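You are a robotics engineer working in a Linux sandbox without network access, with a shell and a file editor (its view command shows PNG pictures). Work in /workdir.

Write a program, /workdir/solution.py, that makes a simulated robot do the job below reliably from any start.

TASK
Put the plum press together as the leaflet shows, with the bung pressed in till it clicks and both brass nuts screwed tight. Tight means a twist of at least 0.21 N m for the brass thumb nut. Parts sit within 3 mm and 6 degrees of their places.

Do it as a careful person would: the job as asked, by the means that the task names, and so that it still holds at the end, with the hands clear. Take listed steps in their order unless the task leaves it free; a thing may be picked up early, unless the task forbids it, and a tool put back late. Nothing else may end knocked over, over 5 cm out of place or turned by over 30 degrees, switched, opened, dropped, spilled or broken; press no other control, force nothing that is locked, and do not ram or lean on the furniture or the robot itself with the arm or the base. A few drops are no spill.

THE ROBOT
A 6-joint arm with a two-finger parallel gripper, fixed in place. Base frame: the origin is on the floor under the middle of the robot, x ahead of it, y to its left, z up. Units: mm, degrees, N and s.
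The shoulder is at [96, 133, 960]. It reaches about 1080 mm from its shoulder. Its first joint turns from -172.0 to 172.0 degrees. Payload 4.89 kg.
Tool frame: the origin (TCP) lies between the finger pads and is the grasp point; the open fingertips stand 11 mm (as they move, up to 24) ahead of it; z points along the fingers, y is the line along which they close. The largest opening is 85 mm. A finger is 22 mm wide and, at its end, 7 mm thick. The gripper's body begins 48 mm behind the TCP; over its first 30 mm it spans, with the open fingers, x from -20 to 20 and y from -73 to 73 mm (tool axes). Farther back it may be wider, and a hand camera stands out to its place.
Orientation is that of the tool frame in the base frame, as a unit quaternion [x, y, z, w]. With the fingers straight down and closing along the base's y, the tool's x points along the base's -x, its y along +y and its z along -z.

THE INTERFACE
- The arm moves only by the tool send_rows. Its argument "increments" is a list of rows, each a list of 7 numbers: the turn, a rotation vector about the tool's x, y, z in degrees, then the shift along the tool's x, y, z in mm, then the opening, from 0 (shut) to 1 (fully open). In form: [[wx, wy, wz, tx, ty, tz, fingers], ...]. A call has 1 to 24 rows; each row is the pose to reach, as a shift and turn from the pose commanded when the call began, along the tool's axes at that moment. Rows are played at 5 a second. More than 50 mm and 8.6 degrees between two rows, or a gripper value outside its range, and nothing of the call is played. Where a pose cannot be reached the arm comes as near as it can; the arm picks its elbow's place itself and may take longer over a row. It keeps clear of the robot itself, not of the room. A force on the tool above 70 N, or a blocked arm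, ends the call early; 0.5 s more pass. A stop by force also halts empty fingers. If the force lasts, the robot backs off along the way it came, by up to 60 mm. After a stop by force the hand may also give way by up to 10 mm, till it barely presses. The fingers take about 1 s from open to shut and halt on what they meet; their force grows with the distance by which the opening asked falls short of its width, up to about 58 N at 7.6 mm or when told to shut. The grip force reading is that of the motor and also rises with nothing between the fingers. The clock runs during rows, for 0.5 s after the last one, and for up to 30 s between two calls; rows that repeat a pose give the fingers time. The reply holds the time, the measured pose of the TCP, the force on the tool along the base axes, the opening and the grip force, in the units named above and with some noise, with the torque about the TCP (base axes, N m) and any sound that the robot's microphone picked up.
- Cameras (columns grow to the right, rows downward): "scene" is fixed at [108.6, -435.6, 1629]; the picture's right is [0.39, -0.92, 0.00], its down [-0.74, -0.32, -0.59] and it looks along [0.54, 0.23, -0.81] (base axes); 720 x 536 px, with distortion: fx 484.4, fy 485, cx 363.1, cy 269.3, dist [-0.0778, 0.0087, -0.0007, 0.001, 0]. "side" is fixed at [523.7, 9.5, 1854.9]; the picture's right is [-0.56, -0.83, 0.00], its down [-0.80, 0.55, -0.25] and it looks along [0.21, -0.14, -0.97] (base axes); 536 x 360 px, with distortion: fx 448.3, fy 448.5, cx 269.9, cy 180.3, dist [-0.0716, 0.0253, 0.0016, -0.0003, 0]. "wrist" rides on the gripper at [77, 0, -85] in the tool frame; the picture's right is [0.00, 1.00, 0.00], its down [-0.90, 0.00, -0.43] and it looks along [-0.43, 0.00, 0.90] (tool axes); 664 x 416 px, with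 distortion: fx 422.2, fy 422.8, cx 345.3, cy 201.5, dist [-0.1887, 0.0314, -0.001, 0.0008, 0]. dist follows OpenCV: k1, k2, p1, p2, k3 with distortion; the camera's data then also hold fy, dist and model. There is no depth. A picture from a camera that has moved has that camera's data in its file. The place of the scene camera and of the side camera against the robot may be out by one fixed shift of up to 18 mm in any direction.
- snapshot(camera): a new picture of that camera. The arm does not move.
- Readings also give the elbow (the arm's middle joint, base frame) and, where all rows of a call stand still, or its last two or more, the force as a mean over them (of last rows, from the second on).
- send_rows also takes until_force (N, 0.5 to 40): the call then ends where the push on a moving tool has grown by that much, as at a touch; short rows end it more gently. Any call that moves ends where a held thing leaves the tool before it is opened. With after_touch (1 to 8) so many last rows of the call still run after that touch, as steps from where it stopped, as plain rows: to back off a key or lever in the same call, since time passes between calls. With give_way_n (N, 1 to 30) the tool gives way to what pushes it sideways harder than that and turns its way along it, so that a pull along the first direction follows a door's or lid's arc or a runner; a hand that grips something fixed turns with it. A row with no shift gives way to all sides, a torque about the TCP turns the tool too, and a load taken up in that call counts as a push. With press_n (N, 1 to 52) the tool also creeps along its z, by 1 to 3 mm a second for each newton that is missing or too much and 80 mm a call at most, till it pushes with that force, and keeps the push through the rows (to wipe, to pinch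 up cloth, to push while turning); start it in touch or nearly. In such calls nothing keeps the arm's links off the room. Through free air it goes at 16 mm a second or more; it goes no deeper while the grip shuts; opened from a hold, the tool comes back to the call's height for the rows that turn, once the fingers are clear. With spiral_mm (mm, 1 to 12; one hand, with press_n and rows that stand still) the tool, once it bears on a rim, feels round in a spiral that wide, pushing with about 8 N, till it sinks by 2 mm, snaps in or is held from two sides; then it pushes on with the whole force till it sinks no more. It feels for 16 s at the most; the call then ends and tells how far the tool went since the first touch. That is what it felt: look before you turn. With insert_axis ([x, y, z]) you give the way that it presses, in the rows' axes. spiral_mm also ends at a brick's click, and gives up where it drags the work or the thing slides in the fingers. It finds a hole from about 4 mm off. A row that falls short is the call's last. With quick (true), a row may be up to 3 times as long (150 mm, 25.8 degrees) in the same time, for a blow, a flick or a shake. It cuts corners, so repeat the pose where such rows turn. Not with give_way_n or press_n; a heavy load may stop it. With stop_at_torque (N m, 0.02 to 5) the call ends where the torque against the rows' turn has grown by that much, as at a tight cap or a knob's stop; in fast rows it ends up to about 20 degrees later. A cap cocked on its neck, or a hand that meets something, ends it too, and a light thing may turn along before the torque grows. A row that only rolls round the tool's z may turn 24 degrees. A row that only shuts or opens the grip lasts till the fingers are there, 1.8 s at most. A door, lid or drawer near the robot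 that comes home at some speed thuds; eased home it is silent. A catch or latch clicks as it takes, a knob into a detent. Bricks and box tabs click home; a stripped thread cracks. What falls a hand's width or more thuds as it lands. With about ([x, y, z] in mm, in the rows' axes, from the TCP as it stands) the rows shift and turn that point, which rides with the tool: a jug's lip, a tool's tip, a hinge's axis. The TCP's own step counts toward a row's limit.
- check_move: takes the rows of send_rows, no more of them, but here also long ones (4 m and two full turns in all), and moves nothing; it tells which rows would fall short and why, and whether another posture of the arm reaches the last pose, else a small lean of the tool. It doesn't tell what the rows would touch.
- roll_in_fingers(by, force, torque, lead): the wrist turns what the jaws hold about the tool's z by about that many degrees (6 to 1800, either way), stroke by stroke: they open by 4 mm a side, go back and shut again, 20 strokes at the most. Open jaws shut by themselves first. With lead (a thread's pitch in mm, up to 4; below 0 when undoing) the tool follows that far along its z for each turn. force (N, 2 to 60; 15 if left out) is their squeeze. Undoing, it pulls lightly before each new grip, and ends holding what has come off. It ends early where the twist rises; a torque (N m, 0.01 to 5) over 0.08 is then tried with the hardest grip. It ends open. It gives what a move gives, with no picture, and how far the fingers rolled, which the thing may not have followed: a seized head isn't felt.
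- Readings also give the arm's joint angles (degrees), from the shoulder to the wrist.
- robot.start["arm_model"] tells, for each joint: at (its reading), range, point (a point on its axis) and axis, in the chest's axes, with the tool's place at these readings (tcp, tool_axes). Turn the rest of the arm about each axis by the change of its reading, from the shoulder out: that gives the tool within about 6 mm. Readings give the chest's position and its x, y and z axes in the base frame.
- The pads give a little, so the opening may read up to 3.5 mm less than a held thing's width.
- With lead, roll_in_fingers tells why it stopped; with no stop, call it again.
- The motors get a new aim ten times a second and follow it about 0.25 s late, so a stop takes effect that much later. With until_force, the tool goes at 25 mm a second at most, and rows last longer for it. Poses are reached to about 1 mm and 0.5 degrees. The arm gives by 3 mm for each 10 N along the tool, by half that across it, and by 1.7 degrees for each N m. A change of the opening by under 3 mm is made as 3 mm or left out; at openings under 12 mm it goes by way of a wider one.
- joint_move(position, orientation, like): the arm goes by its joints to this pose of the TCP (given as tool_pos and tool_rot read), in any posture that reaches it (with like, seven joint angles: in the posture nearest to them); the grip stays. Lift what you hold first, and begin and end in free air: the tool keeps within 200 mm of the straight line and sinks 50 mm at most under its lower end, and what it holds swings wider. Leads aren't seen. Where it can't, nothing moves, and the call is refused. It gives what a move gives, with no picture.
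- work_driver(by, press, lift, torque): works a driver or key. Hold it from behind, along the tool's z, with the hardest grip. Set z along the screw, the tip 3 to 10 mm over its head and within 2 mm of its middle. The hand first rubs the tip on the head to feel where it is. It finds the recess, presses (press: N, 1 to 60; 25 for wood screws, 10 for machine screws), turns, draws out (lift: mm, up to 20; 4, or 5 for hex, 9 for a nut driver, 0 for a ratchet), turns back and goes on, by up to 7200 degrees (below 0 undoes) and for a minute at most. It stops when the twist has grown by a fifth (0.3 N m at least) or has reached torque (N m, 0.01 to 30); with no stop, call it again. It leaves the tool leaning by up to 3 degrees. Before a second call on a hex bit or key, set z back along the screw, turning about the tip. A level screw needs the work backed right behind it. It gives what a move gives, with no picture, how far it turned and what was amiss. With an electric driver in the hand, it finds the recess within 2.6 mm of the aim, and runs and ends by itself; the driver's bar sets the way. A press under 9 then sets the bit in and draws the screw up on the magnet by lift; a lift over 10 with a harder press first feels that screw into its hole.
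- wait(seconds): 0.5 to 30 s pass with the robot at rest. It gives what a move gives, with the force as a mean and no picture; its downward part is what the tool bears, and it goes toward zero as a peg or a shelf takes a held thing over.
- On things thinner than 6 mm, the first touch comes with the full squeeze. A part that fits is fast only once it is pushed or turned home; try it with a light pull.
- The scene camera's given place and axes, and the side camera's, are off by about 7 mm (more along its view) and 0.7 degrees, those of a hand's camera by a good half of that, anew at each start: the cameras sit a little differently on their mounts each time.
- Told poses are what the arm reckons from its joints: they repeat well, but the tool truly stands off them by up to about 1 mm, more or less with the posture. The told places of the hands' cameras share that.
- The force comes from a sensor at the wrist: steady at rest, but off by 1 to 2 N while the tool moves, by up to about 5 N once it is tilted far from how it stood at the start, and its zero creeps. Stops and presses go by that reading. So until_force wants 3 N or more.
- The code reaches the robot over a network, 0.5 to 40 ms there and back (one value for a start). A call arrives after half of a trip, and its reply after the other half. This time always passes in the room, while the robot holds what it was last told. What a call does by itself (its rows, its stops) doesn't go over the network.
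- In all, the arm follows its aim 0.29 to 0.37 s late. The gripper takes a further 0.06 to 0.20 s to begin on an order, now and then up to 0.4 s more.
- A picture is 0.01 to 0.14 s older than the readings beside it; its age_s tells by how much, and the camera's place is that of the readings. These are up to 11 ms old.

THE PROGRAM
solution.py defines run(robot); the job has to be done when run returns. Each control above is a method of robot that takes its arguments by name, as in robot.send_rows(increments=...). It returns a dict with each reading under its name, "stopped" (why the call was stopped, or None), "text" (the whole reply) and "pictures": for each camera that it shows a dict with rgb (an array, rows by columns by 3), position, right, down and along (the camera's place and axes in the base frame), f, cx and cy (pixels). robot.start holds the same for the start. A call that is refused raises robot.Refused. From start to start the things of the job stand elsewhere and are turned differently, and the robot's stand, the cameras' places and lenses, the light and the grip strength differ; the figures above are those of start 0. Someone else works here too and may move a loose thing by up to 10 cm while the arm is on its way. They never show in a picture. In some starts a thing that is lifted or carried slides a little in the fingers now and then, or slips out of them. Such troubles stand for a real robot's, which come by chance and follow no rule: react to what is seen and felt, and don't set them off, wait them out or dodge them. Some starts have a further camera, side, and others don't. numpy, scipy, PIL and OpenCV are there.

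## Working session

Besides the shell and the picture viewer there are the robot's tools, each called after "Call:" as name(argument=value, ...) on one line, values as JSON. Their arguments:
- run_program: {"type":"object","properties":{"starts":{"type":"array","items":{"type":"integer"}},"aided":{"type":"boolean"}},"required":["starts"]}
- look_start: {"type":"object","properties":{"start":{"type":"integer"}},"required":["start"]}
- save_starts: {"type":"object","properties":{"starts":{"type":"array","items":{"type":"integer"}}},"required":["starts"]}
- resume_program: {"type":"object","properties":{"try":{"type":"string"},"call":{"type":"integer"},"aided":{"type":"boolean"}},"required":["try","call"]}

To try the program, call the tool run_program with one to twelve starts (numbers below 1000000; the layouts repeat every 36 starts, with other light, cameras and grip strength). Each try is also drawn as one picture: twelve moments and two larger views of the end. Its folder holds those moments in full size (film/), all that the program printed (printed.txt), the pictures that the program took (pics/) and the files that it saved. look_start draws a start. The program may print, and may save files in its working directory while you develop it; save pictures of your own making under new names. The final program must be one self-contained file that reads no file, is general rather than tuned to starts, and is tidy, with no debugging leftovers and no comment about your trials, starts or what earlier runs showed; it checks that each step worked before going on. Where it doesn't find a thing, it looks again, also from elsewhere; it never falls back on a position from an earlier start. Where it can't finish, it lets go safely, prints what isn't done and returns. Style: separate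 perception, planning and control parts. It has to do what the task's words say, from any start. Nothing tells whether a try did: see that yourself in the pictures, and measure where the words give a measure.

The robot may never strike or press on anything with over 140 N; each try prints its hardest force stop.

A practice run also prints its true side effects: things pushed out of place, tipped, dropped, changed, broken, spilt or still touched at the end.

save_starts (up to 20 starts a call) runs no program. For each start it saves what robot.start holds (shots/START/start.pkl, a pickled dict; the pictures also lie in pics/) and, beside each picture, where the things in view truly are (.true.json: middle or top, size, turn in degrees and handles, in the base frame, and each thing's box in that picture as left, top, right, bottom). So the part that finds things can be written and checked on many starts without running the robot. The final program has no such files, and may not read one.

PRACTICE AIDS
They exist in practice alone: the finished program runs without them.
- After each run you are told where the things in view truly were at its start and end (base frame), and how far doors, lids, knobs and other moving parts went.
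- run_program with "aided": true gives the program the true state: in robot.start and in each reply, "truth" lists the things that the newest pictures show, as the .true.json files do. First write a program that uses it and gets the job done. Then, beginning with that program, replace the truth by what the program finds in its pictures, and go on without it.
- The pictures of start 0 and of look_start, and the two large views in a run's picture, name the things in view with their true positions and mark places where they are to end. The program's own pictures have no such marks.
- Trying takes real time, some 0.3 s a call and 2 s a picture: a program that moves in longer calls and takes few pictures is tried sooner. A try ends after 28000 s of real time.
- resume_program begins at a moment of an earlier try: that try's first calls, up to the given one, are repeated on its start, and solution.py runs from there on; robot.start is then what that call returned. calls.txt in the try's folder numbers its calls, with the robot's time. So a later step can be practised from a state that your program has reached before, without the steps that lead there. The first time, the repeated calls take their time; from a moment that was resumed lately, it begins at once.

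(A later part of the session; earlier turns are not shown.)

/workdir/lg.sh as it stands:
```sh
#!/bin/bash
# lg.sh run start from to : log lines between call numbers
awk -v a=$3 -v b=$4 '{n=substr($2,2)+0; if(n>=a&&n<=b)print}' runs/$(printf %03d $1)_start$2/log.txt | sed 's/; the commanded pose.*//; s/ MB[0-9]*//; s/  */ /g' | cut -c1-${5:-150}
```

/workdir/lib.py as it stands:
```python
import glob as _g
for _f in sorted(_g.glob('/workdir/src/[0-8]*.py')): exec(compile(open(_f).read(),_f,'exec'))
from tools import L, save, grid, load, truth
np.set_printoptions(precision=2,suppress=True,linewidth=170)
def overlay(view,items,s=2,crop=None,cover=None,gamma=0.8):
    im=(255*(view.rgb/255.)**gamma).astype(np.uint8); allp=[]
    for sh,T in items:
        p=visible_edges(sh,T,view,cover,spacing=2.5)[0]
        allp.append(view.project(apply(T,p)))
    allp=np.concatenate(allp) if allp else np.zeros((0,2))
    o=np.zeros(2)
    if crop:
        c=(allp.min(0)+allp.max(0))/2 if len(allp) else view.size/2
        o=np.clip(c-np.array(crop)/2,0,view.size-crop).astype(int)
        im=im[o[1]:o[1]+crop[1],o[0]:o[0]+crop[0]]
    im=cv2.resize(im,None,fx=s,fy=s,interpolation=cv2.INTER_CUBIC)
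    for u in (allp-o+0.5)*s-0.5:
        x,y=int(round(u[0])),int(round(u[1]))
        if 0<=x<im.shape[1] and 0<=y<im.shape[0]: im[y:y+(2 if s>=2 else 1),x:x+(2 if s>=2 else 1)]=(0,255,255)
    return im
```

```bash
cd /workdir; cat src/70* src/75*
```

```text
# ======================================================================
# Control: the arm, its fingers and its camera
# ======================================================================

GIVE = np.array([0.19, 0.19, 0.38])


class Setback(Exception):
    """A step did not go as it should; it may be tried again."""


class Arm:
    """Moves the tool to poses in the base frame, and keeps track of the pose last commanded."""

    def __init__(self, robot):
        self.robot, self.reply = robot, robot.start
        self.aim, self.landings = self.pose, 1
        self.opening = min(self.width, MAX_OPENING)
        self.mount = CAMERA_MOUNT

    @property
    def pose(self):
        return pose(self.reply["tool_pos"], Rotation.from_quat(self.reply["tool_rot"]).as_matrix())

    @property
    def width(self):
        return float(self.reply["gripper_width"])

    @property
    def force(self):
        return np.array(self.reply["force"], float)

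    @property
    def twist(self):
        """The torque against a clockwise turn, seen from above."""
        return float(self.reply["torque"][2])

    def heard(self, *sounds):
        lines = [line for line in self.reply["text"].lower().splitlines() if line.startswith("heard")]
        return any(sound in line for line in lines for sound in sounds)

    def play(self, poses, **options):
        """One call of rows. Returns whether it ran to its end."""
        steps = [untwist(inverse(self.aim) @ T) for T in poses]
        rows = [[*map(float, step[3:]), *map(float, step[:3]), self.opening / MAX_OPENING] for step in steps]
        try:
            self.reply = self.robot.send_rows(increments=rows, **options)
        except self.robot.Refused as refusal:
            raise Setback(f"a move was refused: {refusal}") from refusal
        start, self.aim = self.aim, poses[-1]
        if "on the row's line" in self.reply["text"]:
            way = (self.aim - start)[:3, 3]
            self.aim = between(start, self.aim, (self.pose - start)[:3, 3] @ way / max(way @ way, 1e-9))
        elif self.reply["stopped"] or "now the measured one" in self.reply["text"]:
            self.aim, self.landings = self.pose, 1
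        elif "press_n" in options:
            self.aim, self.landings = self.pose @ pose(-GIVE * (self.force @ self.pose[:3, :3])), 0
        return not self.reply["stopped"]

    def note_landing(self):
        """In free air the tool lands round the commanded pose, so the landings tell where that is."""
        distance, angle = gap(self.aim, self.pose)
        self.landings = 1 if distance > 2.5 or angle > 1.5 else min(self.landings + 1, 10)
        self.aim = between(self.aim, self.pose, 1.0 / self.landings)

    def move(self, *waypoints, step=45.0):
        """Through free air, by way of these poses, with a halt at each."""
        for route in (waypoints, waypoints[-1:], waypoints[-1:]):
            poses = [T for A, B in zip((self.aim, *route), route) for T in leg(A, B, step) + [B]][:-1]
            if not all(self.play(poses[first:first + 24]) for first in range(0, len(poses), 24)):
                raise Setback(f"the arm was stopped: {self.reply['stopped']}")
            self.note_landing()
            distance, angle = gap(self.aim, waypoints[-1])
            if distance < 1.2 and angle < 1.0:
                return
        raise Setback("the arm fell short of its goal")

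    def feel(self, goal, force, step=4.0):
        """Straight toward the goal till the tool meets this force. Returns whether it met it."""
        return not self.play(leg(self.aim, goal, max(step, gap(self.aim, goal)[0] / 23.9)), until_force=force)

    def press(self, force, rows=5, **options):
        """Push straight down with this force."""
        self.play([self.aim] * rows, press_n=force, insert_axis=[*map(float, -self.aim[2, :3])], **options)

    def ease(self):
        """Stop pushing, and stay."""
        if gap(self.aim, self.pose)[0] > 1.5:
            self.play(leg(self.aim, self.pose, 4.0))

    def grip(self, opening):
        self.opening = float(np.clip(opening, 0, MAX_OPENING))
        self.play([self.aim])

    def rest(self):
        self.reply = self.robot.wait(seconds=0.5)

    def look(self):
        view = View(self.robot.snapshot(camera="wrist")["pictures"]["wrist"])
        view.ride(pose(self.reply["tool_pos"], (view.told @ inverse(CAMERA_MOUNT))[:3, :3]), self.mount, self.width)
        return view


@dataclass
class Hold:
    """A part between the fingers, and its pose in the tool frame."""
    thing: Thing
    pose: np.ndarray
    width: float


class Pilot:
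    """Takes the hand, with what it holds, round the things on the table."""

    def __init__(self, arm, scene):
        self.arm, self.scene, self.hold = arm, scene, None

    def room(self):
        return Room(thing for thing in self.scene.things if not self.hold or thing is not self.hold.thing)

    def travel(self, goal, opening=None):
        """Go to the goal; an empty hand takes this opening where there is room for it."""
        arm, room = self.arm, self.room()
        load = apply(self.hold.pose, self.hold.thing.kind.shape.sketch) if self.hold else None
        if not self.hold and opening is not None and abs(opening - arm.opening) > 1:
            for rise in range(0, 200, 25):
                over = within_reach(raised(arm.aim, rise))
                if room.clearance(over, max(opening, arm.width)) > 10:
                    break
            if rise:
                arm.move(over)
            arm.grip(opening)
        way = room.route(arm.aim, goal, arm.width, load)
        if way is None:
            raise Setback("there is no clear way")
        arm.move(*way)

    def rise(self, height):
        if height > 1:
            self.arm.move(within_reach(raised(self.arm.aim, height)), step=20)

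    def has_lost(self):
        return self.hold is not None and self.arm.width < self.hold.width - 4

    def check_hold(self):
        if self.has_lost():
            raise Setback(f"the {self.hold.thing.kind.name} has slipped out")

    def note_loss(self):
        """If the part has slipped out, it is taken to lie under the hand."""
        if self.has_lost():
            thing, T = self.hold.thing, self.arm.pose @ self.hold.pose
            middle = apply(T, thing.kind.shape.middle)
            if np.linalg.norm((middle - thing.middle)[:2]) > 8:
                thing.pose = standing_on(thing.kind.shape, np.append(middle[:2], self.scene.ground(middle[:2])), T)
            self.hold = None

    def look_from(self, poses):
        views = []
        for T in poses:
            try:
                self.travel(T, MAX_OPENING)
                views.append(self.arm.look())
                if self.hold:
                    views[-1].hide(self.hold.thing.kind.shape.at(views[-1].tool @ self.hold.pose))
            except Setback as setback:
                print(f"A view is left out: {setback}.")
        return views

    def look_round(self, marks, distance, count, but=None, earlier=()):
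        seen_from = [view.eye for view in earlier]
        return self.look_from(viewpoints(self.scene, marks, distance, count, self.arm.aim, but, seen_from))
# ======================================================================
# Control: looking for things
# ======================================================================


def ring_of_marks(centre, radius):
    return np.column_stack([circle(radius, 12) + centre[:2], np.full(12, TABLE + 20)])


def overview(target):
    """A tool pose high over the table, with the target in view."""
    return within_reach(looking_at([*target[:2], TABLE + 40], bearing(target[:2] - SHOULDER[:2]), 68, 600))


class Surveyor:
    """Finds the things and enters them in the scene."""

    def __init__(self, pilot):
        self.pilot, self.arm, self.scene = pilot, pilot.arm, pilot.scene

    def survey(self):
        views = self.calibrate(self.find_pan())
        for kind in (Rack, Tray):
            self.find_board(kind, views)
        self.find_leaflet(views)
        missing, wide = [], {}
        for board in self.scene.all(Rack, Tray):
            wide[board] = self.pilot.look_round(ring_of_marks(board.middle, 150), 470, 4)
            missing += self.enter_load(board, views + wide[board])
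        for board, seen in wide.items():
            missing += [kind for kind in LOOSE_PARTS[board.kind] if not self.seek(kind, seen, board.middle, 270)]
        for kind in missing:
            self.find_anywhere(kind)

    def find_pan(self):
        """Finds the pan roughly, starting where the fixed cameras suggest. Returns the view that showed it."""
        pictures = self.arm.robot.start["pictures"]
        hints = [found.pose[:3, 3] for name in pictures if name != "wrist" for found in
                 self.scene.candidates(Pan, [View(pictures[name])], disc(SHOULDER, 1000, 14), 14, Pan.rests, keep=4)[:1]]
        for target in hints + [SHOULDER + 650 * heading(yaw) for yaw in (0, -35, 35, -70, 70)]:
            for view in self.pilot.look_from([overview(target)]):
                for found in self.scene.candidates(Pan, [view], disc(target, 350, 6), 6, Pan.rests)[:1]:
                    if found.score > Pan.score:
                        self.scene.add(Pan, found.pose)
                        return view
        raise Setback("the pan is not to be seen")

    def calibrate(self, first):
        """Views the pan from all round, to learn its pose and how the camera sits on the hand."""
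        pan, views = self.scene.pan, [first]
        target, ahead = apply(pan.pose, (0, 0, 40)), bearing(pan.middle - SHOULDER)
        for sights in (((-75, 62, 320), (0, 42, 340), (75, 62, 320), (0, 85, 300)), ((-40, 75, 300), (40, 50, 340))):
            views += self.pilot.look_from([within_reach(looking_at(target, ahead + yaw, pitch, distance))
                                           for yaw, pitch, distance in sights])
            found, mount = calibrate(PAN, pan.pose, views, CAMERA_MOUNT, (14, 12, 10, 8, 6, 4, 3, 2, 1.5, 1.5))
            if found.score > Pan.score and len(views) > 3:
                pan.pose, self.arm.mount = found.pose, mount
                return views
        raise Setback("the pan's pictures do not agree")

    def find_board(self, kind, views):
        for yaw in (90, -90, 0, 180, None):
            found = self.scene.loaded_board(kind, views)
            if found.score > kind.score:
                self.scene.add(kind, found.pose)
                return
            if yaw is not None:
                ahead = bearing(self.scene.pan.middle - SHOULDER)
                views += self.pilot.look_from([overview(self.scene.pan.middle + 250 * heading(ahead + yaw))])
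        raise Setback(f"the {kind.name} is not to be seen")

    def find_leaflet(self, views):
        """The leaflet stands beyond the kit, and is in the hand's way there."""
        pan, (rack, tray) = self.scene.pan, self.scene.all(Rack, Tray)
        beyond = unit(np.cross(UP, rack.middle - tray.middle))
        beyond *= np.sign(beyond @ (pan.middle - SHOULDER))
        for yaw in (0, 35, -35):
            target = pan.pose[:3, 3] + 200 * heading(bearing(beyond) + yaw) + 100 * UP
            views += self.pilot.look_from([within_reach(looking_at(target, bearing(beyond) + yaw / 2, 50, 640))])
            spots = disc(pan.middle + 250 * beyond, 300, 13)
            for found in self.scene.candidates(Leaflet, views, spots[self.scene.ground(spots) == TABLE], 13, Leaflet.rests)[:1]:
                if found.score > Leaflet.score:
                    self.scene.add(Leaflet, raised(found.pose, TABLE - found.pose[2, 3]))
                    return

    def enter_load(self, board, views):
        """Enters what stands in its place on the board. Returns the kinds that do not."""
        load = BOARD_LOADS[board.kind]
        shape = join([board.kind.shape] + [kind.shape.at(T) for kind, T in load])
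        board.pose = fit(shape, board.pose, views, (5, 5, 0, 0, 0, 3), reaches=(6, 4, 2, 1.5), spacing=5).pose
        parts = [self.scene.add(kind, board.pose @ T) for kind, T in load]
        for part in parts:
            found = self.scene.check(part, views, (1.5, 1.5, 0.3, 1, 1, 2))
            part.pose = found.pose
            if found.score < part.kind.score:
                self.scene.things.remove(part)
        return [part.kind for part in parts if part not in self.scene.things]

    def seek(self, kind, views, centre, radius, fallen=False):
        """Searches the views for a part, and has a close look at the likeliest places."""
        step, tried = 5 if kind.shape.radius < 30 else 7, []
        lies = kind.rests + kind.falls * fallen
        held = [board.pose @ T for holder, T in HOLDERS.get(kind, ()) for board in self.scene.all(holder)]
        for found in self.scene.candidates(kind, views, disc(centre, radius, step), step, lies, held, 24) if views else []:
            place = apply(found.pose, kind.shape.middle)
            if found.score < 0.4 * kind.score or len(tried) == 3:
                break
            if all(np.linalg.norm(place - other) > 25 for other in tried) and not self.scene.is_taken(kind, found.pose):
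                tried.append(place)
                if thing := self.confirm(kind, found.pose, fallen):
                    return thing
        return None

    def confirm(self, kind, guess, fallen=False):
        """Enters the part if close views show it near the guess."""
        thing = self.scene.add(kind, guess)
        views = self.pilot.look_round(thing.marks, 170 + 1.6 * kind.shape.radius, 3, thing)
        self.scene.things.remove(thing)
        lies = kind.rests + kind.falls * fallen
        for found in self.scene.candidates(kind, views, disc(thing.middle, 13, 3.2), 3.2, lies, [guess], 16) if views else []:
            if found.score > kind.score and not self.scene.is_taken(kind, found.pose):
                return self.scene.add(kind, found.pose)
        return None

    def find_anywhere(self, kind, last_seen=None):
        """Looks for a part round its last place, and then round the pan and the boards."""
        areas = [(thing.middle, 280) for thing in self.scene.all(Pan, Rack, Tray)]
        for centre, radius in ([] if last_seen is None else [(last_seen, 170)]) + areas:
            views = []
            for _ in range(2):
                views += self.pilot.look_round(ring_of_marks(centre, radius / 2), 220 + radius, 3, earlier=views)
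                if thing := self.seek(kind, views[-3:], centre, radius, fallen=True):
                    return thing
        raise Setback(f"a {kind.name} is not to be seen")

    def find_again(self, thing):
        """Enters a part anew that was set down, or is not where it was thought to be."""
        if thing in self.scene.things:
            self.scene.things.remove(thing)
        return self.confirm(thing.kind, thing.pose, fallen=True) or self.find_anywhere(thing.kind, thing.middle)

    def follow_pan(self, view):
        """Makes sure from a view that the pan stands where it did, and finds it anew if not."""
        scene, pan = self.scene, self.scene.pan
        found = scene.check_pan([view], pan.pose)
        distance, angle = gap(found.pose, pan.pose)
        if found.score > Pan.score and distance < 2 and angle < 1.5:
            scene.move_pan(between(pan.pose, found.pose, 0.5))
        elif found.count > 100:
            self.find_pan_again()

    def find_pan_again(self):
        scene, pan = self.scene, self.scene.pan
        views = self.pilot.look_round(ring_of_marks(pan.middle, 110), 420, 3, pan)
        found = scene.check_pan(views, pan.pose)
        if found.score < 1.4 * Pan.score and views:
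            starts = search(scene.assembly(), disc(pan.middle, 130, 6), rotations(Pan, Pan.rests, 8), views,
                            lambda xy: np.full(np.shape(xy)[:-1], pan.pose[2, 3]), 4, 8)
            found = max([found] + [scene.check_pan(views, T, (12, 9, 6, 4, 2.5, 1.5)) for T in starts],
                        key=lambda found: found.merit)
        if found.score < Pan.score:
            raise Setback("the pan is not to be seen")
        scene.move_pan(found.pose)

    def is_seated(self, thing):
        """Whether the part is seen in the pose entered for it, from here or else from other sides."""
        views = [self.arm.look()]
        for _ in range(2):
            found = self.scene.check(thing, views, (1, 1, 1, 1.5, 1.5, 1.5))
            distance, angle = gap(found.pose @ pose(thing.kind.shape.middle), thing.pose @ pose(thing.kind.shape.middle))
            if found.count > 60 and found.score > thing.kind.score and distance < 2.2 and angle < 4.5:
                return True
            if len(views) == 1:
                views = self.pilot.look_round(thing.marks, 170 + 1.6 * thing.kind.shape.radius, 3, thing)
        return False
```

```bash
cd /workdir; cat src/80* src/90* dbg.py rv.py
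```

```text
# ======================================================================
# Control: taking parts up and setting them down
# ======================================================================

TOUCH, PUSH = 6.0, 14.0


class Porter:
    """Takes a part, carries it and lowers it to its target, checking by sight and touch as it goes."""

    def __init__(self, surveyor):
        self.surveyor, self.pilot, self.arm, self.scene = surveyor, surveyor.pilot, surveyor.arm, surveyor.scene

    def take(self, thing, move):
        arm, away = self.arm, HOVER * move.taking.away
        self.pilot.travel(moved(thing.pose @ move.grasp, away), move.taking.opening)
        found = self.scene.check(thing, [arm.look()])
        if found.count > 40:
            if found.score < thing.kind.score or np.linalg.norm(apply(found.pose, thing.kind.shape.middle) - thing.middle) > 3:
                raise Setback(f"the {thing.kind.name} is not where it was")
            thing.pose = between(thing.pose, found.pose, 0.6)
        goal = thing.pose @ move.grasp
        arm.move(moved(goal, away))
        if not arm.feel(goal, TOUCH) or gap(arm.pose, goal)[0] < 1.5:
            off = untwist(inverse(arm.pose) @ goal)
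            arm.grip(0)
            if -3.5 < arm.width - move.width < 2:
                self.pilot.hold = Hold(thing, shift(off[0], 0, off[2]) @ inverse(move.grasp), arm.width)
                arm.move(raised(goal, HOVER), step=12)
                return
            arm.grip(move.taking.opening)
        arm.move(moved(goal, away))
        raise Setback(f"the fingers missed the {thing.kind.name}")

    def study(self, move):
        """Looks how the part sits in the fingers and where the pan stands. Returns the tool's pose at the target."""
        hold, pan, view = self.pilot.hold, self.scene.pan, self.arm.look()
        kind, before = hold.thing.kind, pan.pose
        found = held_pose(kind, hold.pose, self.arm.width, view, self.scene.cover(view.tool[:3, 3], 0, hold.thing))
        if found.score > 0.6 * kind.score:
            hold.pose = found.pose
        hold.thing.pose = view.tool @ hold.pose
        if move.seat is not None:
            self.surveyor.follow_pan(view)
            move.target = pan.pose @ inverse(before) @ move.target
        distance, angle = gap(inverse(hold.pose), move.grasp)
        if distance > 3 or angle > 5 or gap(pan.pose, before)[0] > 5:
            raise Setback(f"the {kind.name} has slid in the fingers, or the pan has moved")
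        return move.target @ inverse(hold.pose)

    def height_over(self, target):
        hold = self.pilot.hold
        return float(apply(self.arm.pose @ hold.pose, hold.thing.kind.shape.middle)[2] - apply(target, hold.thing.kind.shape.middle)[2])

    def bring(self, move):
        """Carries the part over its target and lowers it till it bears there."""
        arm, hold = self.arm, self.pilot.hold
        kind = hold.thing.kind
        high = max(HOVER, self.pilot.room().rise_over(apply(move.target, kind.shape.sketch)) + 15)
        low = 8 + (0 if move.seat is None and kind not in (Stave, Yoke) else kind.depth)
        goal = move.target @ inverse(hold.pose)
        self.pilot.travel(within_reach(raised(goal, high)))
        goal = self.study(move)
        try:
            for spiral in (0, 3, 5):
                arm.move(raised(goal, self.height_over(move.target)))
                if arm.feel(raised(goal, low), TOUCH, 5.0):
                    break
                goal = self.study(move)
                arm.move(raised(goal, low))
                arm.feel(raised(goal, -3), TOUCH)
                if spiral and self.height_over(move.target) > max(kind.proud, kind.depth - 3):
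                    arm.press(10, rows=3, spiral_mm=spiral)
                if kind.proud < self.height_over(move.target) < kind.depth - 3:
                    arm.feel(raised(arm.aim, -self.height_over(move.target) - 6), PUSH)
                self.pilot.check_hold()
                if self.height_over(move.target) < kind.proud:
                    return
                arm.move(raised(arm.aim, low - self.height_over(move.target)), step=12)
            raise Setback(f"the {kind.name} does not go down to its place")
        except Setback:
            self.pilot.rise(raised(goal, high)[2, 3] - arm.aim[2, 3])
            raise

    def let_go(self, move):
        arm, hold = self.arm, self.pilot.hold
        arm.ease()
        hold.thing.pose, self.pilot.hold = move.outcome if move.seat is None else move.target, None
        arm.grip(move.leaving.opening)
        arm.move(moved(arm.aim, HOVER * move.leaving.away), step=12)


# ======================================================================
# Control: the steps of the leaflet
# ======================================================================

STEPS = (Bung, Stave, Hoop, Piston, Yoke, Nut, Handle)
ATTEMPTS = 10
NUT_GRIP, NUT_CLEAR, NUT_TWIST = 24.0, 38.0, 0.45
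STROKE = (-150.0, 135.0)


class Builder:
    """Puts the press together."""

    def __init__(self, porter):
        self.porter, self.surveyor, self.pilot, self.arm, self.scene = porter, porter.surveyor, porter.pilot, porter.arm, porter.scene
        self.tightened = 0

    def assemble(self):
        for kind in STEPS:
            places = seats_of(kind)
            while places:
                loose = [thing for thing in self.scene.all(kind) if not thing.fitted]
                thing = max(loose, key=lambda thing: np.linalg.norm(thing.middle - SHOULDER))
                thing, place = self.install(thing, places)
                places.pop(place)
                thing.fitted = True
                if kind is Nut:
                    self.screw_down(thing)

    def install(self, thing, places):
        """Brings the part to one of the places. Returns the part as last seen and the number of the place."""
        shunned, lost = [], False
        for _ in range(ATTEMPTS):
            try:
                if lost:
                    thing, lost = self.surveyor.find_again(thing), False
                hold, seats = self.pilot.hold, [self.scene.pan.pose @ T for place in places for T in place]
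                move = plan_move(self.scene, thing, seats, shunned, hold and (inverse(hold.pose), hold.width))
                if move is None:
                    raise Setback(f"there is no way to move the {thing.kind.name}")
                if not hold:
                    shunned.append(thing.pose @ move.grasp)
                    self.porter.take(thing, move)
                self.porter.bring(move)
                if thing.kind is Bung and move.seat is not None:
                    self.press_bung(move)
                self.porter.let_go(move)
                if move.seat is not None and self.surveyor.is_seated(thing):
                    return thing, move.seat // len(places[0])
            except Setback as setback:
                print(f"Setback: {setback}.")
                self.pilot.note_loss()
            lost = not self.pilot.hold
        raise Setback(f"the {thing.kind.name} could not be put in its place")

    def press_bung(self, move):
        """Presses the held bung harder and harder till it clicks."""
        for force in (10, 20, 28, 34, 40, 46, 52):
            self.arm.press(force)
            if self.arm.heard("snap", "click"):
                return
            if force == 20 and self.porter.height_over(move.target) > BUNG_PROUD - 1.5:
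                break
        self.pilot.rise(HOVER)
        raise Setback("the bung did not click")

    def screw_down(self, nut):
        """Turns the nut stroke by stroke, following its thread, till it is tight."""
        arm = self.arm
        home = self.scene.pan.pose[2, 3] + NUT_HOME

        def hand(height, roll):
            return rolled([*nut.pose[:2, 3], home + height - 2.5 + finger_reach(28)], -UP, roll)

        height = NUT_PROUD
        self.pilot.travel(raised(hand(height, STROKE[0]), HOVER), NUT_CLEAR)
        if arm.feel(hand(height, STROKE[0]), TOUCH):
            raise Setback("the fingers do not get round the nut")
        for _ in range(14):
            zero = arm.twist
            arm.grip(NUT_GRIP)
            rolls = np.linspace(*STROKE, 37 if height < 2.6 else 14)
            poses = [hand(max(height - NUT_PITCH * (roll - STROKE[0]) / 360, -0.5), roll) for roll in rolls[1:]]
            met = not all(arm.play(poses[first:first + 18], stop_at_torque=0.15) for first in range(0, len(poses), 18))
            tight = met and self.tighten(zero)
            roll = posture(arm.aim)[1]
            height = max(height - NUT_PITCH * (roll - STROKE[0]) / 360, -0.5)
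            arm.grip(NUT_CLEAR)
            if tight:
                arm.move(raised(arm.aim, HOVER))
                nut.pose = raised(nut.pose, home - nut.pose[2, 3])
                if self.surveyor.is_seated(nut):
                    self.tightened += 1
                    return
                break
            arm.play([hand(height, back) for back in np.linspace(roll, STROKE[0], 14)[1:]])
        raise Setback("a nut could not be tightened")

    def tighten(self, zero):
        """Turns on in small steps with the hardest grip. Returns whether the twist rose to that of a tight nut."""
        arm = self.arm
        arm.grip(0)
        for _ in range(14):
            arm.play([arm.aim @ turn(UP, 2)] * 2)
            if arm.twist - zero > NUT_TWIST:
                arm.rest()
                if arm.twist - zero > NUT_TWIST - 0.08:
                    arm.play([arm.aim @ turn(UP, -1)])
                    return True
        return False


def run(robot):
    scene = Scene()
    surveyor = Surveyor(Pilot(Arm(robot), scene))
    builder = Builder(Porter(surveyor))
    try:
        surveyor.survey()
        builder.assemble()
    except Setback as setback:
        print(f"Stopped: {setback}.")
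    surveyor.pilot.rise(120)

import pickle, time, traceback, builtins
np.set_printoptions(precision=1,suppress=True,linewidth=200)
DBG=dict(meta=[],arm=None,scenes=[],scene=None,calls=0,pilot=None)
LOG=open('log.txt','w')
import resource
def now(): return '%6.1f #%d'%(DBG['arm'].reply['t'],DBG['calls']) if DBG['arm'] else ''
def rss(): return 'MB%d'%(resource.getrusage(0).ru_maxrss//1024)
def log(*a): builtins.print(now(),*a,file=LOG,flush=True)
def print(*a): log('PRINT',*a); builtins.print(now(),*a)
def desc(f): return '(%.2f n%d %s y%.0f t%.0f)'%(f.score,f.count,' '.join('%.1f'%x for x in f.pose[:3,3]),yaw_of(f.pose),tilt_of(f.pose)) if f.pose is not None else 'none'
def wrapm(owner,name,after,before=None):
    old=getattr(owner,name) if not isinstance(owner,dict) else owner[name]
    def new(*a,**k):
        if before: before(*a,**k)
        t0=time.process_time(); r=old(*a,**k)
        if after: after(r,time.process_time()-t0,*a,**k)
        return r
    if isinstance(owner,dict): owner[name]=new
    else: setattr(owner,name,new)
G=globals()
class Counting:
    def __init__(s,robot): s._r=robot
    def __getattr__(s,n):
        f=getattr(s._r,n)
        if n not in ('send_rows','snapshot','wait','roll_in_fingers','joint_move','check_move'): return f
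        def g(*a,**k):
            DBG['calls']+=1; r=f(*a,**k)
            x=[l for l in r['text'].split('\n') if l.lower().startswith(('heard','the tool went')) ]
            if r.get('stopped') and 'as much as was asked' not in r['stopped'] or x: log('   !',str(r.get('stopped'))[:110],x)
            return r
        return g
wrapm(Arm,'__init__',lambda r,dt,s,robot:(DBG.update(arm=s),setattr(s,'robot',Counting(robot))))
wrapm(Pilot,'__init__',lambda r,dt,s,arm,scene:DBG.update(pilot=s,scene=scene))
def snap_scene(): return [(t.kind.name,t.pose.copy(),t.fitted) for t in DBG['scene'].things]
def _look(v,dt,s):
    h=DBG['pilot'].hold
    v.index=DBG['calls']; DBG['meta'].append(dict(call=DBG['calls'],tool=v.tool,width=s.width,mount=s.mount,t=s.reply['t'],told=v.told,things=snap_scene(),hold=h and (DBG['scene'].things.index(h.thing),h.pose,h.width)))
wrapm(Arm,'look',_look)
def idx(views): return ','.join(str(getattr(v,'index','f')) for v in views)
def _cand(r,dt,s,kind,views,*a,**k):
    out=r[:1]
    for f in r[1:]:
        if len(out)<3 and all(gap(f.pose,g.pose)[0]>8 or angle_between(f.pose[:3,2],g.pose[:3,2])>15 for g in out): out.append(f)
    log('cand',kind.name,'v',idx(views),*map(desc,out),'%.1fs'%dt,rss())
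wrapm(Scene,'candidates',_cand)
wrapm(Scene,'loaded_board',lambda r,dt,s,kind,views:log('board',kind.name,desc(r)))
wrapm(Scene,'check',lambda r,dt,s,t,views,*a,**k:log('check',t.kind.name,'v',idx(views[-3:]),'%.2f n%d'%(r.score,r.count),untwist(pose(-t.middle)@r.pose@inverse(t.pose)@pose(t.middle))))
wrapm(Scene,'check_pan',lambda r,dt,s,views,*a,**k:log('  pan v',idx(views[-3:]),'%.2f n%d'%(r.score,r.count),(r.pose-s.pan.pose)[:2,3],'%.1f'%wrap(yaw_of(r.pose)-yaw_of(s.pan.pose))))
wrapm(G,'calibrate',lambda r,dt,*a:log('calib',desc(r[0]),untwist(inverse(CAMERA_MOUNT)@r[1])))
def _held(r,dt,kind,in_tool,width,view,*a):
    P=shift(z=finger_reach(width)-8); log('  held',kind.name,'v',view.index,'%.2f n%d'%(r.score,r.count),untwist(inverse(P)@r.pose@inverse(in_tool)@P),'w%.1f'%width)
wrapm(G,'held_pose',_held)
def lean(T): return round(angle_between(T[:3,2],-UP))
def _plan(m,dt,scene,t,*a,**k):
    if m is None: return log('PLAN',t.kind.name,'none %.0fs'%dt)
    A,B=t.pose@m.grasp,m.target@m.grasp
    log('PLAN',t.kind.name,np.round(t.middle),'t%.0f'%tilt_of(t.pose),'seat',m.seat,'w%.0f'%m.width,'lean %d/%d'%(lean(A),lean(B)),'acc %.1f/%.1f'%(m.taking.cost,m.leaving.cost),'%.0fs'%dt,rss())
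wrapm(G,'plan_move',_plan)
def _feel(r,dt,s,goal,*a,**k):
    if r: log('  touch',(s.pose-goal)[:3,3],'F',s.force)
wrapm(Arm,'feel',_feel)
wrapm(Arm,'press',lambda r,dt,s,force,*a,**k:log('  press',force,k or '',s.pose[:3,3],'F',s.force,'w',s.width))
wrapm(Arm,'grip',lambda r,dt,s,o:o==0 and log('  grip w',s.width,'F',s.force))
wrapm(Builder,'tighten',lambda r,dt,s,zero:log('  tighten',r,'z %.1f'%s.arm.pose[2,3],'zero',zero,'Q',DBG.pop('Q',None)),lambda s,zero:DBG.update(Q=[]))
wrapm(Arm,'play',lambda r,dt,s,*a,**k:'Q' in DBG and DBG['Q'].append(s.twist))
_run=run
def run(robot):
    try: _run(robot)
    except Exception: log(traceback.format_exc()); builtins.print(traceback.format_exc()[-600:])
    finally: pickle.dump(dict(meta=DBG['meta'],things=snap_scene()),open('meta.pkl','wb'))
    builtins.print('END',now(),'CPU %.0f'%time.process_time(),rss(),'fitted',sum(t.fitted for t in DBG['scene'].things))
"""run viewer: python rv.py RUN START calls... [-s scale] [-c w,h]"""
import sys; sys.path.insert(0,'/workdir')
from lib import *
import pickle,json,time
KINDS={k.name:k for k in (Pan,Rack,Tray,Leaflet,Bung,Stave,Hoop,Piston,Yoke,Handle,Nut)}
def desc(f): return '(%.2f n%d %s y%.0f t%.0f)'%(f.score,f.count,' '.join('%.1f'%x for x in f.pose[:3,3]),yaw_of(f.pose),tilt_of(f.pose))
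class Run:
    def __init__(s,run,start):
        s.d=f'/workdir/runs/{run:03d}_start{start}'; m=pickle.load(open(s.d+'/meta.pkl','rb')); s.meta={x['call']:x for x in m['meta']}; s.things=m['things']; s.mount=m['meta'][-1]['mount']
        import glob; fs=sorted(glob.glob(s.d+'/pics/*_wrist.png'),key=lambda f:int(f.split('/')[-1].split('_')[0]))[1:]; s.files=dict(zip(s.meta,fs[-len(s.meta):] if len(fs)>len(s.meta) else fs))
    def view(s,n):
        m=s.meta[n]; p=json.load(open(s.files[n][:-3]+'json')); p['rgb']=cv2.imread(s.files[n])[...,::-1]
        v=View(p); v.ride(m['tool'],s.mount,m['width']); v.index=n; return v
    def scene(s,n=None):
        sc=Scene(); sc.things=[Thing(KINDS[k],T,f) for k,T,f in (s.meta[n]['things'] if n else s.things)]; return sc
    def hold(s,n): return s.meta[n]['hold']
    def pic(s,n,scale=1,crop=None,only=None,at=None,ov=True):
        v=s.view(n); sc=s.scene(n); h=s.hold(n)
        if h: sc.things[h[0]].pose=v.tool@h[1]
        items=[(t.kind.shape,t.pose) for t in sc.things if not only or t.kind.name in only] if ov else []
        im=overlay(v,items,scale,cover=join([t.kind.shape.at(t.pose) for t in sc.things]) if sc.things else None)
        if crop:
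            c=v.project(at if at is not None else (sc.things[h[0]].middle if h else apply(v.tool,[0,0,60])))*scale; wh=np.array(crop)*scale
            o=np.clip(c-wh/2,0,v.size*scale-wh).astype(int); im=im[o[1]:o[1]+int(wh[1]),o[0]:o[0]+int(wh[0])].copy()
        cv2.putText(im,str(n),(5,20),0,0.6,(255,0,255),2); return im
if __name__=='__main__':
    import argparse; a=argparse.ArgumentParser(); a.add_argument('n',nargs='+',type=int); a.add_argument('-s',type=int,default=1); a.add_argument('-c'); a.add_argument('-o',default='a'); a.add_argument('-g',type=int,default=2); a.add_argument('-k'); a.add_argument('-a'); a.add_argument('-r',action='store_true'); a=a.parse_args()
    r=Run(*a.n[:2]); save(f'/workdir/tmp/{a.o}.png',grid([r.pic(n,a.s,a.c and eval(a.c),a.k,a.a and eval(a.a),not a.r) for n in a.n[2:]],a.g))
```

```bash
cd /workdir; ls runs | tail -12; ls runs/017_start0 runs/017_start0/film; grep -h tighten runs/017_start*/log.txt | cut -c1-200; grep -h '   !' runs/017_start0/log.txt | cut -c1-200 | head -30; ./lg.sh 17 6 70 100 170
```

```text
016_start0
016_start2
016_start3
016_start4
017_start0
017_start1
017_start3
017_start4
017_start5
017_start6
017_start7
017_start9
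runs/017_start0:
calls.txt
film
film.png
log.txt
meta.pkl
pics
printed.txt
solution.py

runs/017_start0/film:
00_0s.png
01_44s.png
02_76s.png
03_137s.png
04_180s.png
05_228s.png
06_285s.png
07_358s.png
08_448s.png
09_589s.png
10_734s.png
11_872s.png
 713.3 #391   tighten True z 921.7 zero -0.03 Q [-0.02, 0.25, 0.3, 0.35, 0.42, 0.46, -0.19]
 837.5 #457   tighten True z 921.0 zero -0.05 Q [0.15, 0.18, 0.29, 0.32, 0.41, -0.09]
 801.5 #443   tighten True z 920.6 zero 0.01 Q [-0.01, 0.23, 0.24, 0.31, 0.3, 0.37, 0.4, 0.43, 0.58, 0.52, 0.13]
 922.1 #505   tighten True z 920.3 zero 0.01 Q [0.06, 0.37, 0.33, 0.44, 0.51, 0.49, -0.12]
 718.2 #396   tighten True z 920.8 zero -0.02 Q [-0.15, 0.28, 0.29, 0.34, 0.39, 0.44, 0.47, 0.45, -0.13]
 849.4 #462   tighten True z 920.8 zero -0.01 Q [-0.14, 0.17, 0.16, 0.34, 0.34, 0.4, 0.33, 0.51, 0.62, -0.14]
 673.9 #367   tighten True z 920.4 zero 0.0 Q [0.0, 0.16, 0.34, 0.31, 0.41, 0.42, 0.46, 0.64, -0.03]
 799.5 #431   tighten True z 921.0 zero 0.01 Q [0.1, 0.28, 0.38, 0.23, 0.42, 0.43, 0.4, 0.55, 0.08]
 694.8 #387   tighten True z 920.9 zero 0.01 Q [-0.07, 0.31, 0.38, 0.39, 0.38, 0.55, 0.55, 0.48, 0.63, -0.07]
 821.7 #454   tighten True z 921.1 zero 0.01 Q [0.01, 0.12, 0.33, 0.26, 0.32, 0.43, 0.51, 0.45, 0.57, 0.66, 0.12]
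 794.2 #452   tighten True z 921.3 zero -0.01 Q [-0.12, 0.29, 0.33, 0.37, 0.44, 0.48, 0.47, 0.54, 0.2]
 756.0 #418   tighten True z 920.2 zero 0.01 Q [-0.17, 0.29, 0.38, 0.4, 0.45, 0.53, -0.18]
 885.3 #485   tighten True z 920.4 zero 0.01 Q [-0.16, 0.27, 0.35, 0.41, 0.36, 0.38, 0.54, 0.54, 0.59, 0.09]
 239.5 #106    ! stopped in row 5: the force on the tool passed its limit at 78 N (the readings are from after the stop); the c ['heard: snap']
 702.5 #383    ! stopped in row 9: the torque grew by the amount asked; the commanded pose is now the measured one []
 828.5 #450    ! stopped in row 6: the torque grew by the amount asked; the commanded pose is now the measured one []
 185.3 #71 grip w 15.2 F [0.9 0.1 1.1]
 189.9 #74 held bung v 74 0.63 n48 [ 0.3 -0.1 -0.6 0.1 0.3 -0.1] w15.2
 189.9 #74 pan v 74 0.45 n449 [-0.1 0.1] -0.5
 192.6 #77 held bung v 77 0.58 n53 [ 0.4 0.1 -0.8 -0.2 0.5 0.1] w15.6
 192.6 #77 pan v 77 0.41 n300 [0.4 0.5] 0.3
 195.0 #79 touch [ 0.4 -0.7 13.7] F [ 1.7 -0.3 2. ]
 196.6 #80 press 10 [ 587.6 -228. 807.7] F [ 0.9 -0.1 8.7] w 15.6
 198.3 #81 press 20 [ 587.6 -228.1 807.6] F [-1.7 1.4 19.8] w 15.6
 200.4 #83 PRINT Setback: the bung did not click.
 200.4 #83 PLAN bung [ 589. -229. 792.] t0 seat 1 w15 lean 10/11 acc 0.0/0.1 0s
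 201.8 #85 held bung v 85 0.59 n51 [ 0.1 -0.1 -0.4 -0. -0.2 -0.1] w15.6
 201.8 #85 pan v 85 0.54 n599 [-0.2 -0.1] 0.1
 204.5 #88 held bung v 88 0.54 n53 [ 0.3 0.1 0.2 -0.1 -0.8 0.1] w15.6
 204.5 #88 pan v 88 0.48 n404 [-0.1 0. ] 0.1
 207.0 #90 touch [-0.4 0.9 12.5] F [1.3 2.3 1.8]
 208.7 #91 press 10 [ 587.9 -226.9 805.2] F [-2.1 3.8 10. ] w 15.6
 210.4 #92 press 20 [ 587.8 -226.8 802.8] F [-4.7 5.1 20.4] w 15.6
 212.0 #93 press 28 [ 587.7 -226.7 802. ] F [-3.8 5.4 27.4] w 15.6
 213.7 #94 press 34 [ 588.3 -227.2 801.1] F [-5.3 3.4 33.2] w 15.6
 213.7 #95 ! None ['heard: snap']
 215.4 #95 press 40 [ 588.1 -227.3 798. ] F [-7.4 6. 35.8] w 15.6
 220.7 #100 check bung v 100 0.60 n74 [ 0.5 -0.3 1.1 0.4 0.7 0.1]
 220.7 #100 PLAN stave [ 930. -196. 787.] t0 seat 14 w8 lean 6/6 acc 0.0/0.0 0s
```

```bash
cd /workdir; ./lg.sh 17 0 70 112 170; cat runs/017_start0/printed.txt; sed -n 100,112p runs/017_start0/calls.txt | cut -c1-250
```

```text
 186.3 #70 grip w 28.3 F [ 0.1 -0.2 0.8]
 190.2 #73 held bung v 73 0.54 n98 [ 0.2 -0.5 -0.9 -0.1 0.1 -0.1] w28.3
 193.3 #76 held bung v 76 0.52 n99 [ 0.6 -0.1 -0.9 -0.1 0.1 0.1] w28.3
 195.8 #78 touch [ 0.5 -0.2 4.8] F [ 0.1 -0.5 1. ]
 207.8 #87 cand bung v 83,85,87 (0.39 n260 431.7 -426.1 765.9 y60 t96) (0.22 n194 423.8 -440.3 762.6 y69 t68) (0.20 n207 424.0 -442.7 762.6 y56 t83) 1.2s
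 207.8 #87 PLAN bung [ 429. -430. 765.] t96 seat 8 w16 lean 66/30 acc 0.4/0.2 1s
 215.7 #90 check bung v 90 0.54 n88 [-0.6 0. 0. 0. -0. 0.4]
 221.0 #93 grip w 14.9 F [-2.2 -0.3 2. ]
 227.6 #96 held bung v 96 0.47 n56 [ 0.5 -0.2 -0.1 0.4 -0. -0.1] w14.9
 227.6 #96 pan v 96 0.55 n777 [ 0.2 -0.3] -0.1
 230.4 #99 held bung v 99 0.56 n55 [ 0.1 0. -0.3 0.1 -0.4 -0.2] w15.6
 230.4 #99 pan v 99 0.51 n653 [-0.3 0.4] 0.1
 232.7 #101 touch [-0.6 -0.2 12.7] F [-1.3 -0.5 -0.3]
 234.4 #102 press 10 [ 617. -129.5 803.6] F [-1.3 -0.1 8.8] w 15.6
 236.1 #103 press 20 [ 616.8 -129.4 800.8] F [-4.2 3.1 19. ] w 15.6
 237.8 #104 press 28 [ 616.7 -129.3 800.2] F [-7.4 2.8 27.7] w 15.6
 239.5 #105 press 34 [ 616.6 -129.5 799.3] F [-5.2 2.7 33.7] w 15.6
 239.5 #106 ! stopped in row 5: the force on the tool passed its limit at 78 N (the readings are from after the stop); the c ['heard: snap']
 241.3 #106 press 40 [ 617.3 -129.5 794.3] F [-0.3 -0.8 2.1] w 15.6
 244.1 #109 check bung v 109 0.66 n72 [-1.2 -0. 0.5 0.3 -0.4 0. ]
 244.1 #109 PLAN stave [964. -96. 786.] t0 seat 14 w8 lean 12/12 acc 0.0/0.0 0s
 250.1 #112 check stave v 112 0.55 n97 [ 1.1 -0.5 -0. 0.1 0. 0.2]
END  871.7 #479 CPU 103 MB313 fitted 17
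100 231.4 s send_rows
101 232.7 s send_rows
102 234.4 s send_rows
103 236.1 s send_rows
104 237.8 s send_rows
105 239.5 s send_rows
106 241.3 s send_rows
107 242.6 s send_rows
108 244.1 s send_rows
109 244.1 s snapshot
110 245.3 s send_rows
111 250.1 s send_rows
112 250.1 s snapshot
```

View /workdir/runs/017_start0/film.png

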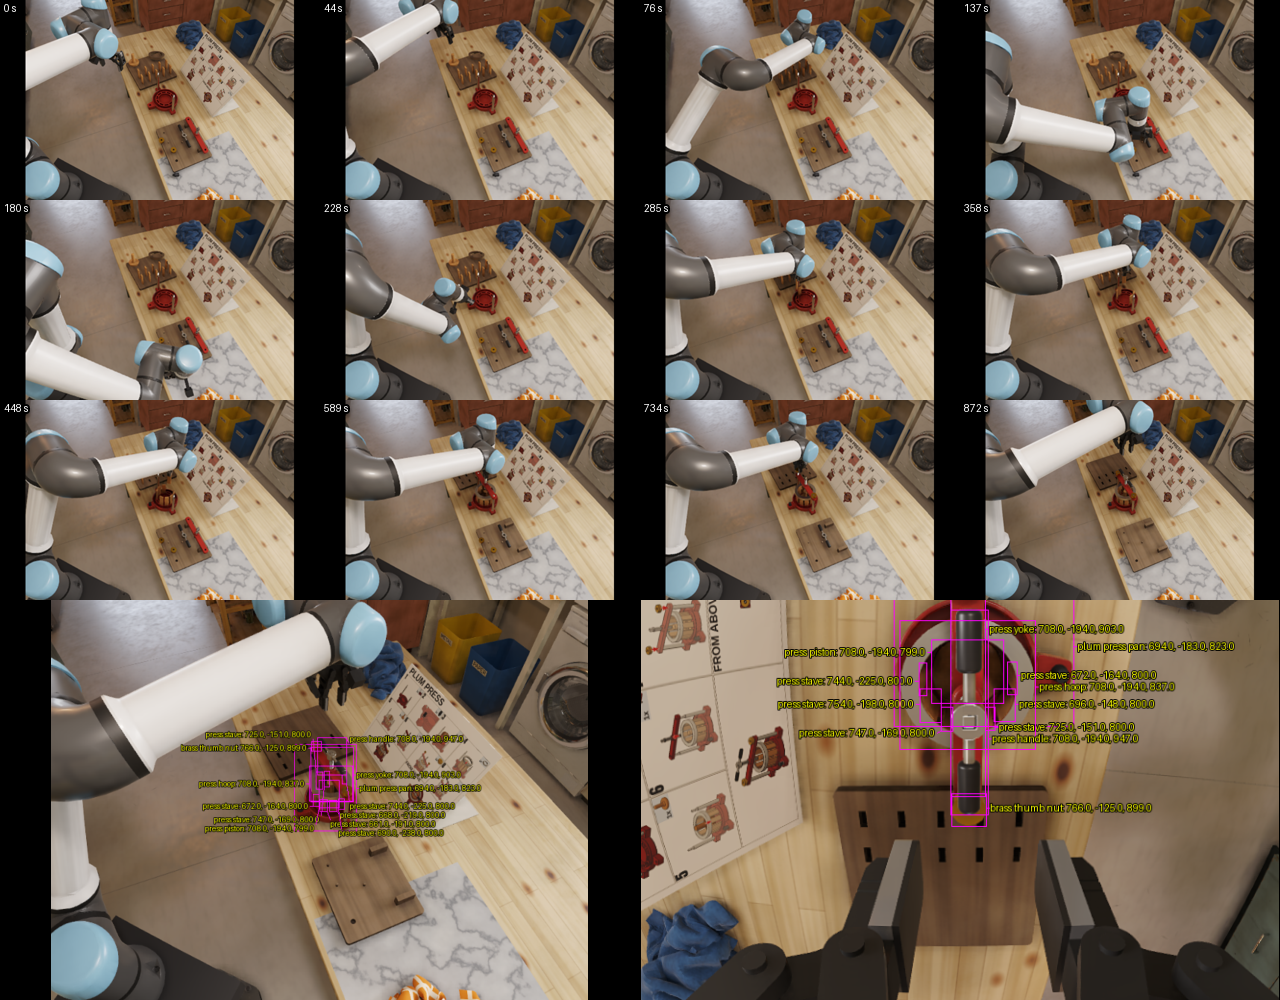

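```bash
cd /workdir; grep -h -B2 -A6 "left the tool" runs/017_start*/log.txt | sed 's/; the commanded pose.*//; s/ MB[0-9]*//; s/  */ /g' | cut -c1-190; grep -c "not where" runs/017_start*/log.txt; cat tmp/plan.py | head -40
```

```text
 540.0 #296 check piston v 296 0.55 n255 [-0.1 0.1 0. -0.1 -0.1 0.1]
 544.9 #299 grip w 21.6 F [ 0.5 -0.7 0.9]
 546.4 #301 ! stopped in row 5: the held thing left the tool
 548.2 #301 PRINT Setback: the arm was stopped: stopped in row 5: the held thing left the tool
 561.8 #309 cand piston v 304,306,309 (0.07 n439 831.2 148.8 778.8 y139 t93) (0.07 n423 892.1 157.5 778.4 y45 t98) (0.07 n427 900.2 135.9 797.6 y47 t113) 2.1s
 571.7 #315 cand piston v 311,313,315 (0.38 n327 873.9 198.0 739.9 y-72 t0) (0.20 n333 873.8 196.5 741.1 y130 t16) (0.18 n343 875.0 201.1 752.1 y-112 t14) 9.6s
 589.3 #321 cand piston v 317,319,321 (0.45 n489 874.0 198.5 739.9 y-72 t0) (0.16 n508 876.9 198.3 752.0 y-159 t12) (0.15 n510 871.3 199.7 751.1 y-29 t13) 1.7s
 589.3 #321 PLAN piston [874. 198. 781.] t0 seat 3 w22 lean 0/0 acc 0.0/0.0 0s
 598.0 #324 check piston v 324 0.53 n254 [-0.1 -0.1 -0. -0.1 -0.2 0.4]
 603.3 #327 grip w 22.1 F [-0.4 -0.4 0.7]
 604.8 #329 ! stopped in row 14: the held thing left the tool
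 608.3 #329 PRINT Setback: the arm was stopped: stopped in row 14: the held thing left the tool
 616.8 #336 cand piston v 332,334,336 (0.08 n455 799.3 -204.2 781.4 y2 t96) (0.08 n438 705.6 -191.0 777.2 y168 t91) (0.07 n470 782.0 -193.7 775.6 y-174 t87) 1.6s
 626.9 #342 cand piston v 338,340,342 (0.49 n324 783.5 -95.2 756.6 y-144 t0) (0.22 n136 689.3 -292.1 750.5 y131 t14) (0.21 n131 680.0 -313.0 758.5 y83 t38) 11.6s
 647.9 #348 cand piston v 344,346,348 (0.47 n490 783.8 -95.1 756.5 y-144 t0) (0.22 n471 784.9 -96.4 757.7 y144 t16) (0.10 n410 758.0 -101.1 795.5 y-171 t111) 1.8s
 647.9 #348 PLAN piston [784. -95. 798.] t0 seat 0 w22 lean 0/0 acc 0.0/0.0 0s
 655.4 #351 check piston v 351 0.59 n255 [-0. 0. 0. -0.1 -0.1 0.2]
 660.3 #354 grip w 21.6 F [ 0.3 -1. 1.1]
--
 707.1 #386 check nut v 386 0.70 n139 [-0.5 -0.1 -0. 0.1 -0. 0.6]
 712.2 #389 grip w 28.5 F [ 0.5 -0.5 0.3]
 713.7 #391 ! stopped in row 6: the held thing left the tool
 715.4 #391 PRINT Setback: the arm was stopped: stopped in row 6: the held thing left the tool
 729.1 #399 cand nut v 394,396,399 (0.00 n327 529.6 -224.7 749.1 y38 t25) 0.1s
 737.9 #405 cand nut v 401,403,405 (0.49 n229 571.2 -212.3 747.2 y179 t178) (0.47 n153 571.4 -211.8 743.1 y-1 t11) (0.40 n162 412.5 -285.4 747.7 y-143 t3) 1.7s
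 747.7 #411 cand nut v 407,409,411 (0.66 n495 571.7 -211.9 747.4 y180 t180) (0.64 n316 571.7 -211.9 742.4 y0 t1) (0.24 n452 571.3 -212.6 751.6 y72 t152) 1.0s
 747.7 #411 PLAN nut none 0s
 747.7 #411 PRINT Setback: there is no way to move the nut.
 757.1 #417 cand nut v 413,415,417 (0.65 n494 571.6 -212.0 747.7 y180 t180) (0.60 n318 571.6 -212.1 742.6 y-0 t2) (0.24 n464 571.7 -211.5 753.7 y36 t151) 1.0s
--
 899.3 #492 check handle v 492 0.63 n357 [ 0.3 -0.3 0.1 -0.2 -0. -0. ]
 904.3 #495 grip w 23.6 F [ 0. -0.4 0.2]
 905.7 #497 ! stopped in row 15: the held thing left the tool
 909.4 #497 PRINT Setback: the arm was stopped: stopped in row 15: the held thing left the tool
 920.3 #504 cand handle v 500,502,504 (0.14 n100 748.6 -286.3 777.3 y-74 t94) (0.22 n34 756.6 -284.1 758.0 y101 t90) (0.12 n92 762.4 -297.1 770.8 y-89 t26) 2.1s
 929.5 #510 cand handle v 506,508,510 (0.20 n151 663.1 -288.9 759.3 y102 t87) (0.23 n89 665.9 -299.7 751.2 y104 t89) (0.19 n137 666.8 -355.2 776.6 y-73 t29) 14.5s
 951.6 #516 cand handle v 512,514,516 (0.15 n192 668.5 -347.0 752.4 y-82 t88) (0.13 n221 666.4 -347.4 754.7 y95 t94) (0.13 n169 669.7 -350.1 747.0 y97 t2) 3.1s
 963.5 #522 cand handle v 518,520,522 (0.13 n451 751.6 -468.5 751.2 y-152 t72) (0.12 n460 751.7 -468.5 751.5 y28 t108) (0.12 n465 751.5 -467.9 746.1 y26 t2) 2.4s
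 975.4 #528 cand handle v 524,526,528 (0.14 n263 666.3 -305.1 762.9 y88 t86) (0.13 n172 668.9 -296.6 757.0 y-72 t96) (0.12 n194 665.8 -304.0 749.1 y109 t96) 2.4s
 987.2 #534 cand handle v 530,532,534 (0.16 n148 804.5 -335.9 775.7 y-112 t94) (0.20 n77 813.2 -309.1 773.1 y-116 t81) (0.14 n184 752.3 -364.3 773.4 y7 t90) 11.4s
runs/017_start0/log.txt:0
runs/017_start1/log.txt:0
runs/017_start3/log.txt:0
runs/017_start4/log.txt:0
runs/017_start5/log.txt:0
runs/017_start6/log.txt:0
runs/017_start7/log.txt:0
runs/017_start9/log.txt:0
exec(open('/workdir/tmp/m.py').read())
def lean(T): return round(angle_between(T[:3,2],-UP))
def simulate(sc,verbose=True):
    pan=sc.all(Pan)[0]; out=[]
    for kind in (Bung,Stave,Hoop,Piston,Yoke,Nut,Handle):
        places=seats_of(kind)
        for t in sorted(sc.all(kind),key=lambda t:-np.linalg.norm(t.middle-SHOULDER)):
            if not kind.period and tilt_of(t.pose)>3: t.pose=frame(t.pose[:3,3],t.pose[:3,2],-UP if tilt_of(t.pose)<177 else EX)
            for k in range(4):
                t0=time.time(); m=plan_move(sc,t,[pan.pose@T for p in places for T in p]); dt=time.time()-t0
                if m is None: out.append(f'{kind.name} NO PLAN tilt {tilt_of(t.pose):.0f} {dt:.1f}s'); break
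                A,B=t.pose@m.grasp,m.target@m.grasp
                room=Room(o for o in sc.things if o is not t); load=apply(inverse(m.grasp),kind.shape.sketch)
                t0=time.time(); r=room.route(raised(A,HOVER),within_reach(raised(B,max(HOVER,room.rise_over(apply(m.target,kind.shape.sketch))+15))),m.width,load); dr=time.time()-t0
                g=grasps_of(kind); gc=g.costs[np.argmin(np.abs(g.tools-m.grasp).sum((1,2)))]
                txt=f'{kind.name}{"" if m.seat is not None else ">rest"} t{tilt_of(t.pose):.0f} w{m.width:.0f} g{gc:.1f} lean {lean(A)}/{lean(B)} acc {m.taking.cost:.1f}/{m.leaving.cost:.1f} st {posture(A)[0]:.0f}/{posture(B)[0]:.0f} {dt:.1f}s'+('' if r else ' NO ROUTE')
                if verbose or not r or max(lean(A),lean(B))>26 or m.taking.cost+m.leaving.cost>1 or gc>0.8 or dt>5 or m.seat is None: out.append(txt)
                t.pose=m.outcome
                if m.seat is not None: places.pop(m.seat//len(places[0])); break
    return out
if __name__=='__main__':
  print({k.name:len(grasps_of(k).costs) for k in (Bung,Stave,Hoop,Piston,Yoke,Nut,Handle)})
  for s in map(int,sys.argv[1:]):
    sc=Scene(); sc.things=[Thing(KINDS[n],T) for n,T in pickle.load(open(f'tmp/all{s}.pkl','rb'))]
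    print(s); print('\n'.join('   '+x for x in simulate(sc,False)))
```

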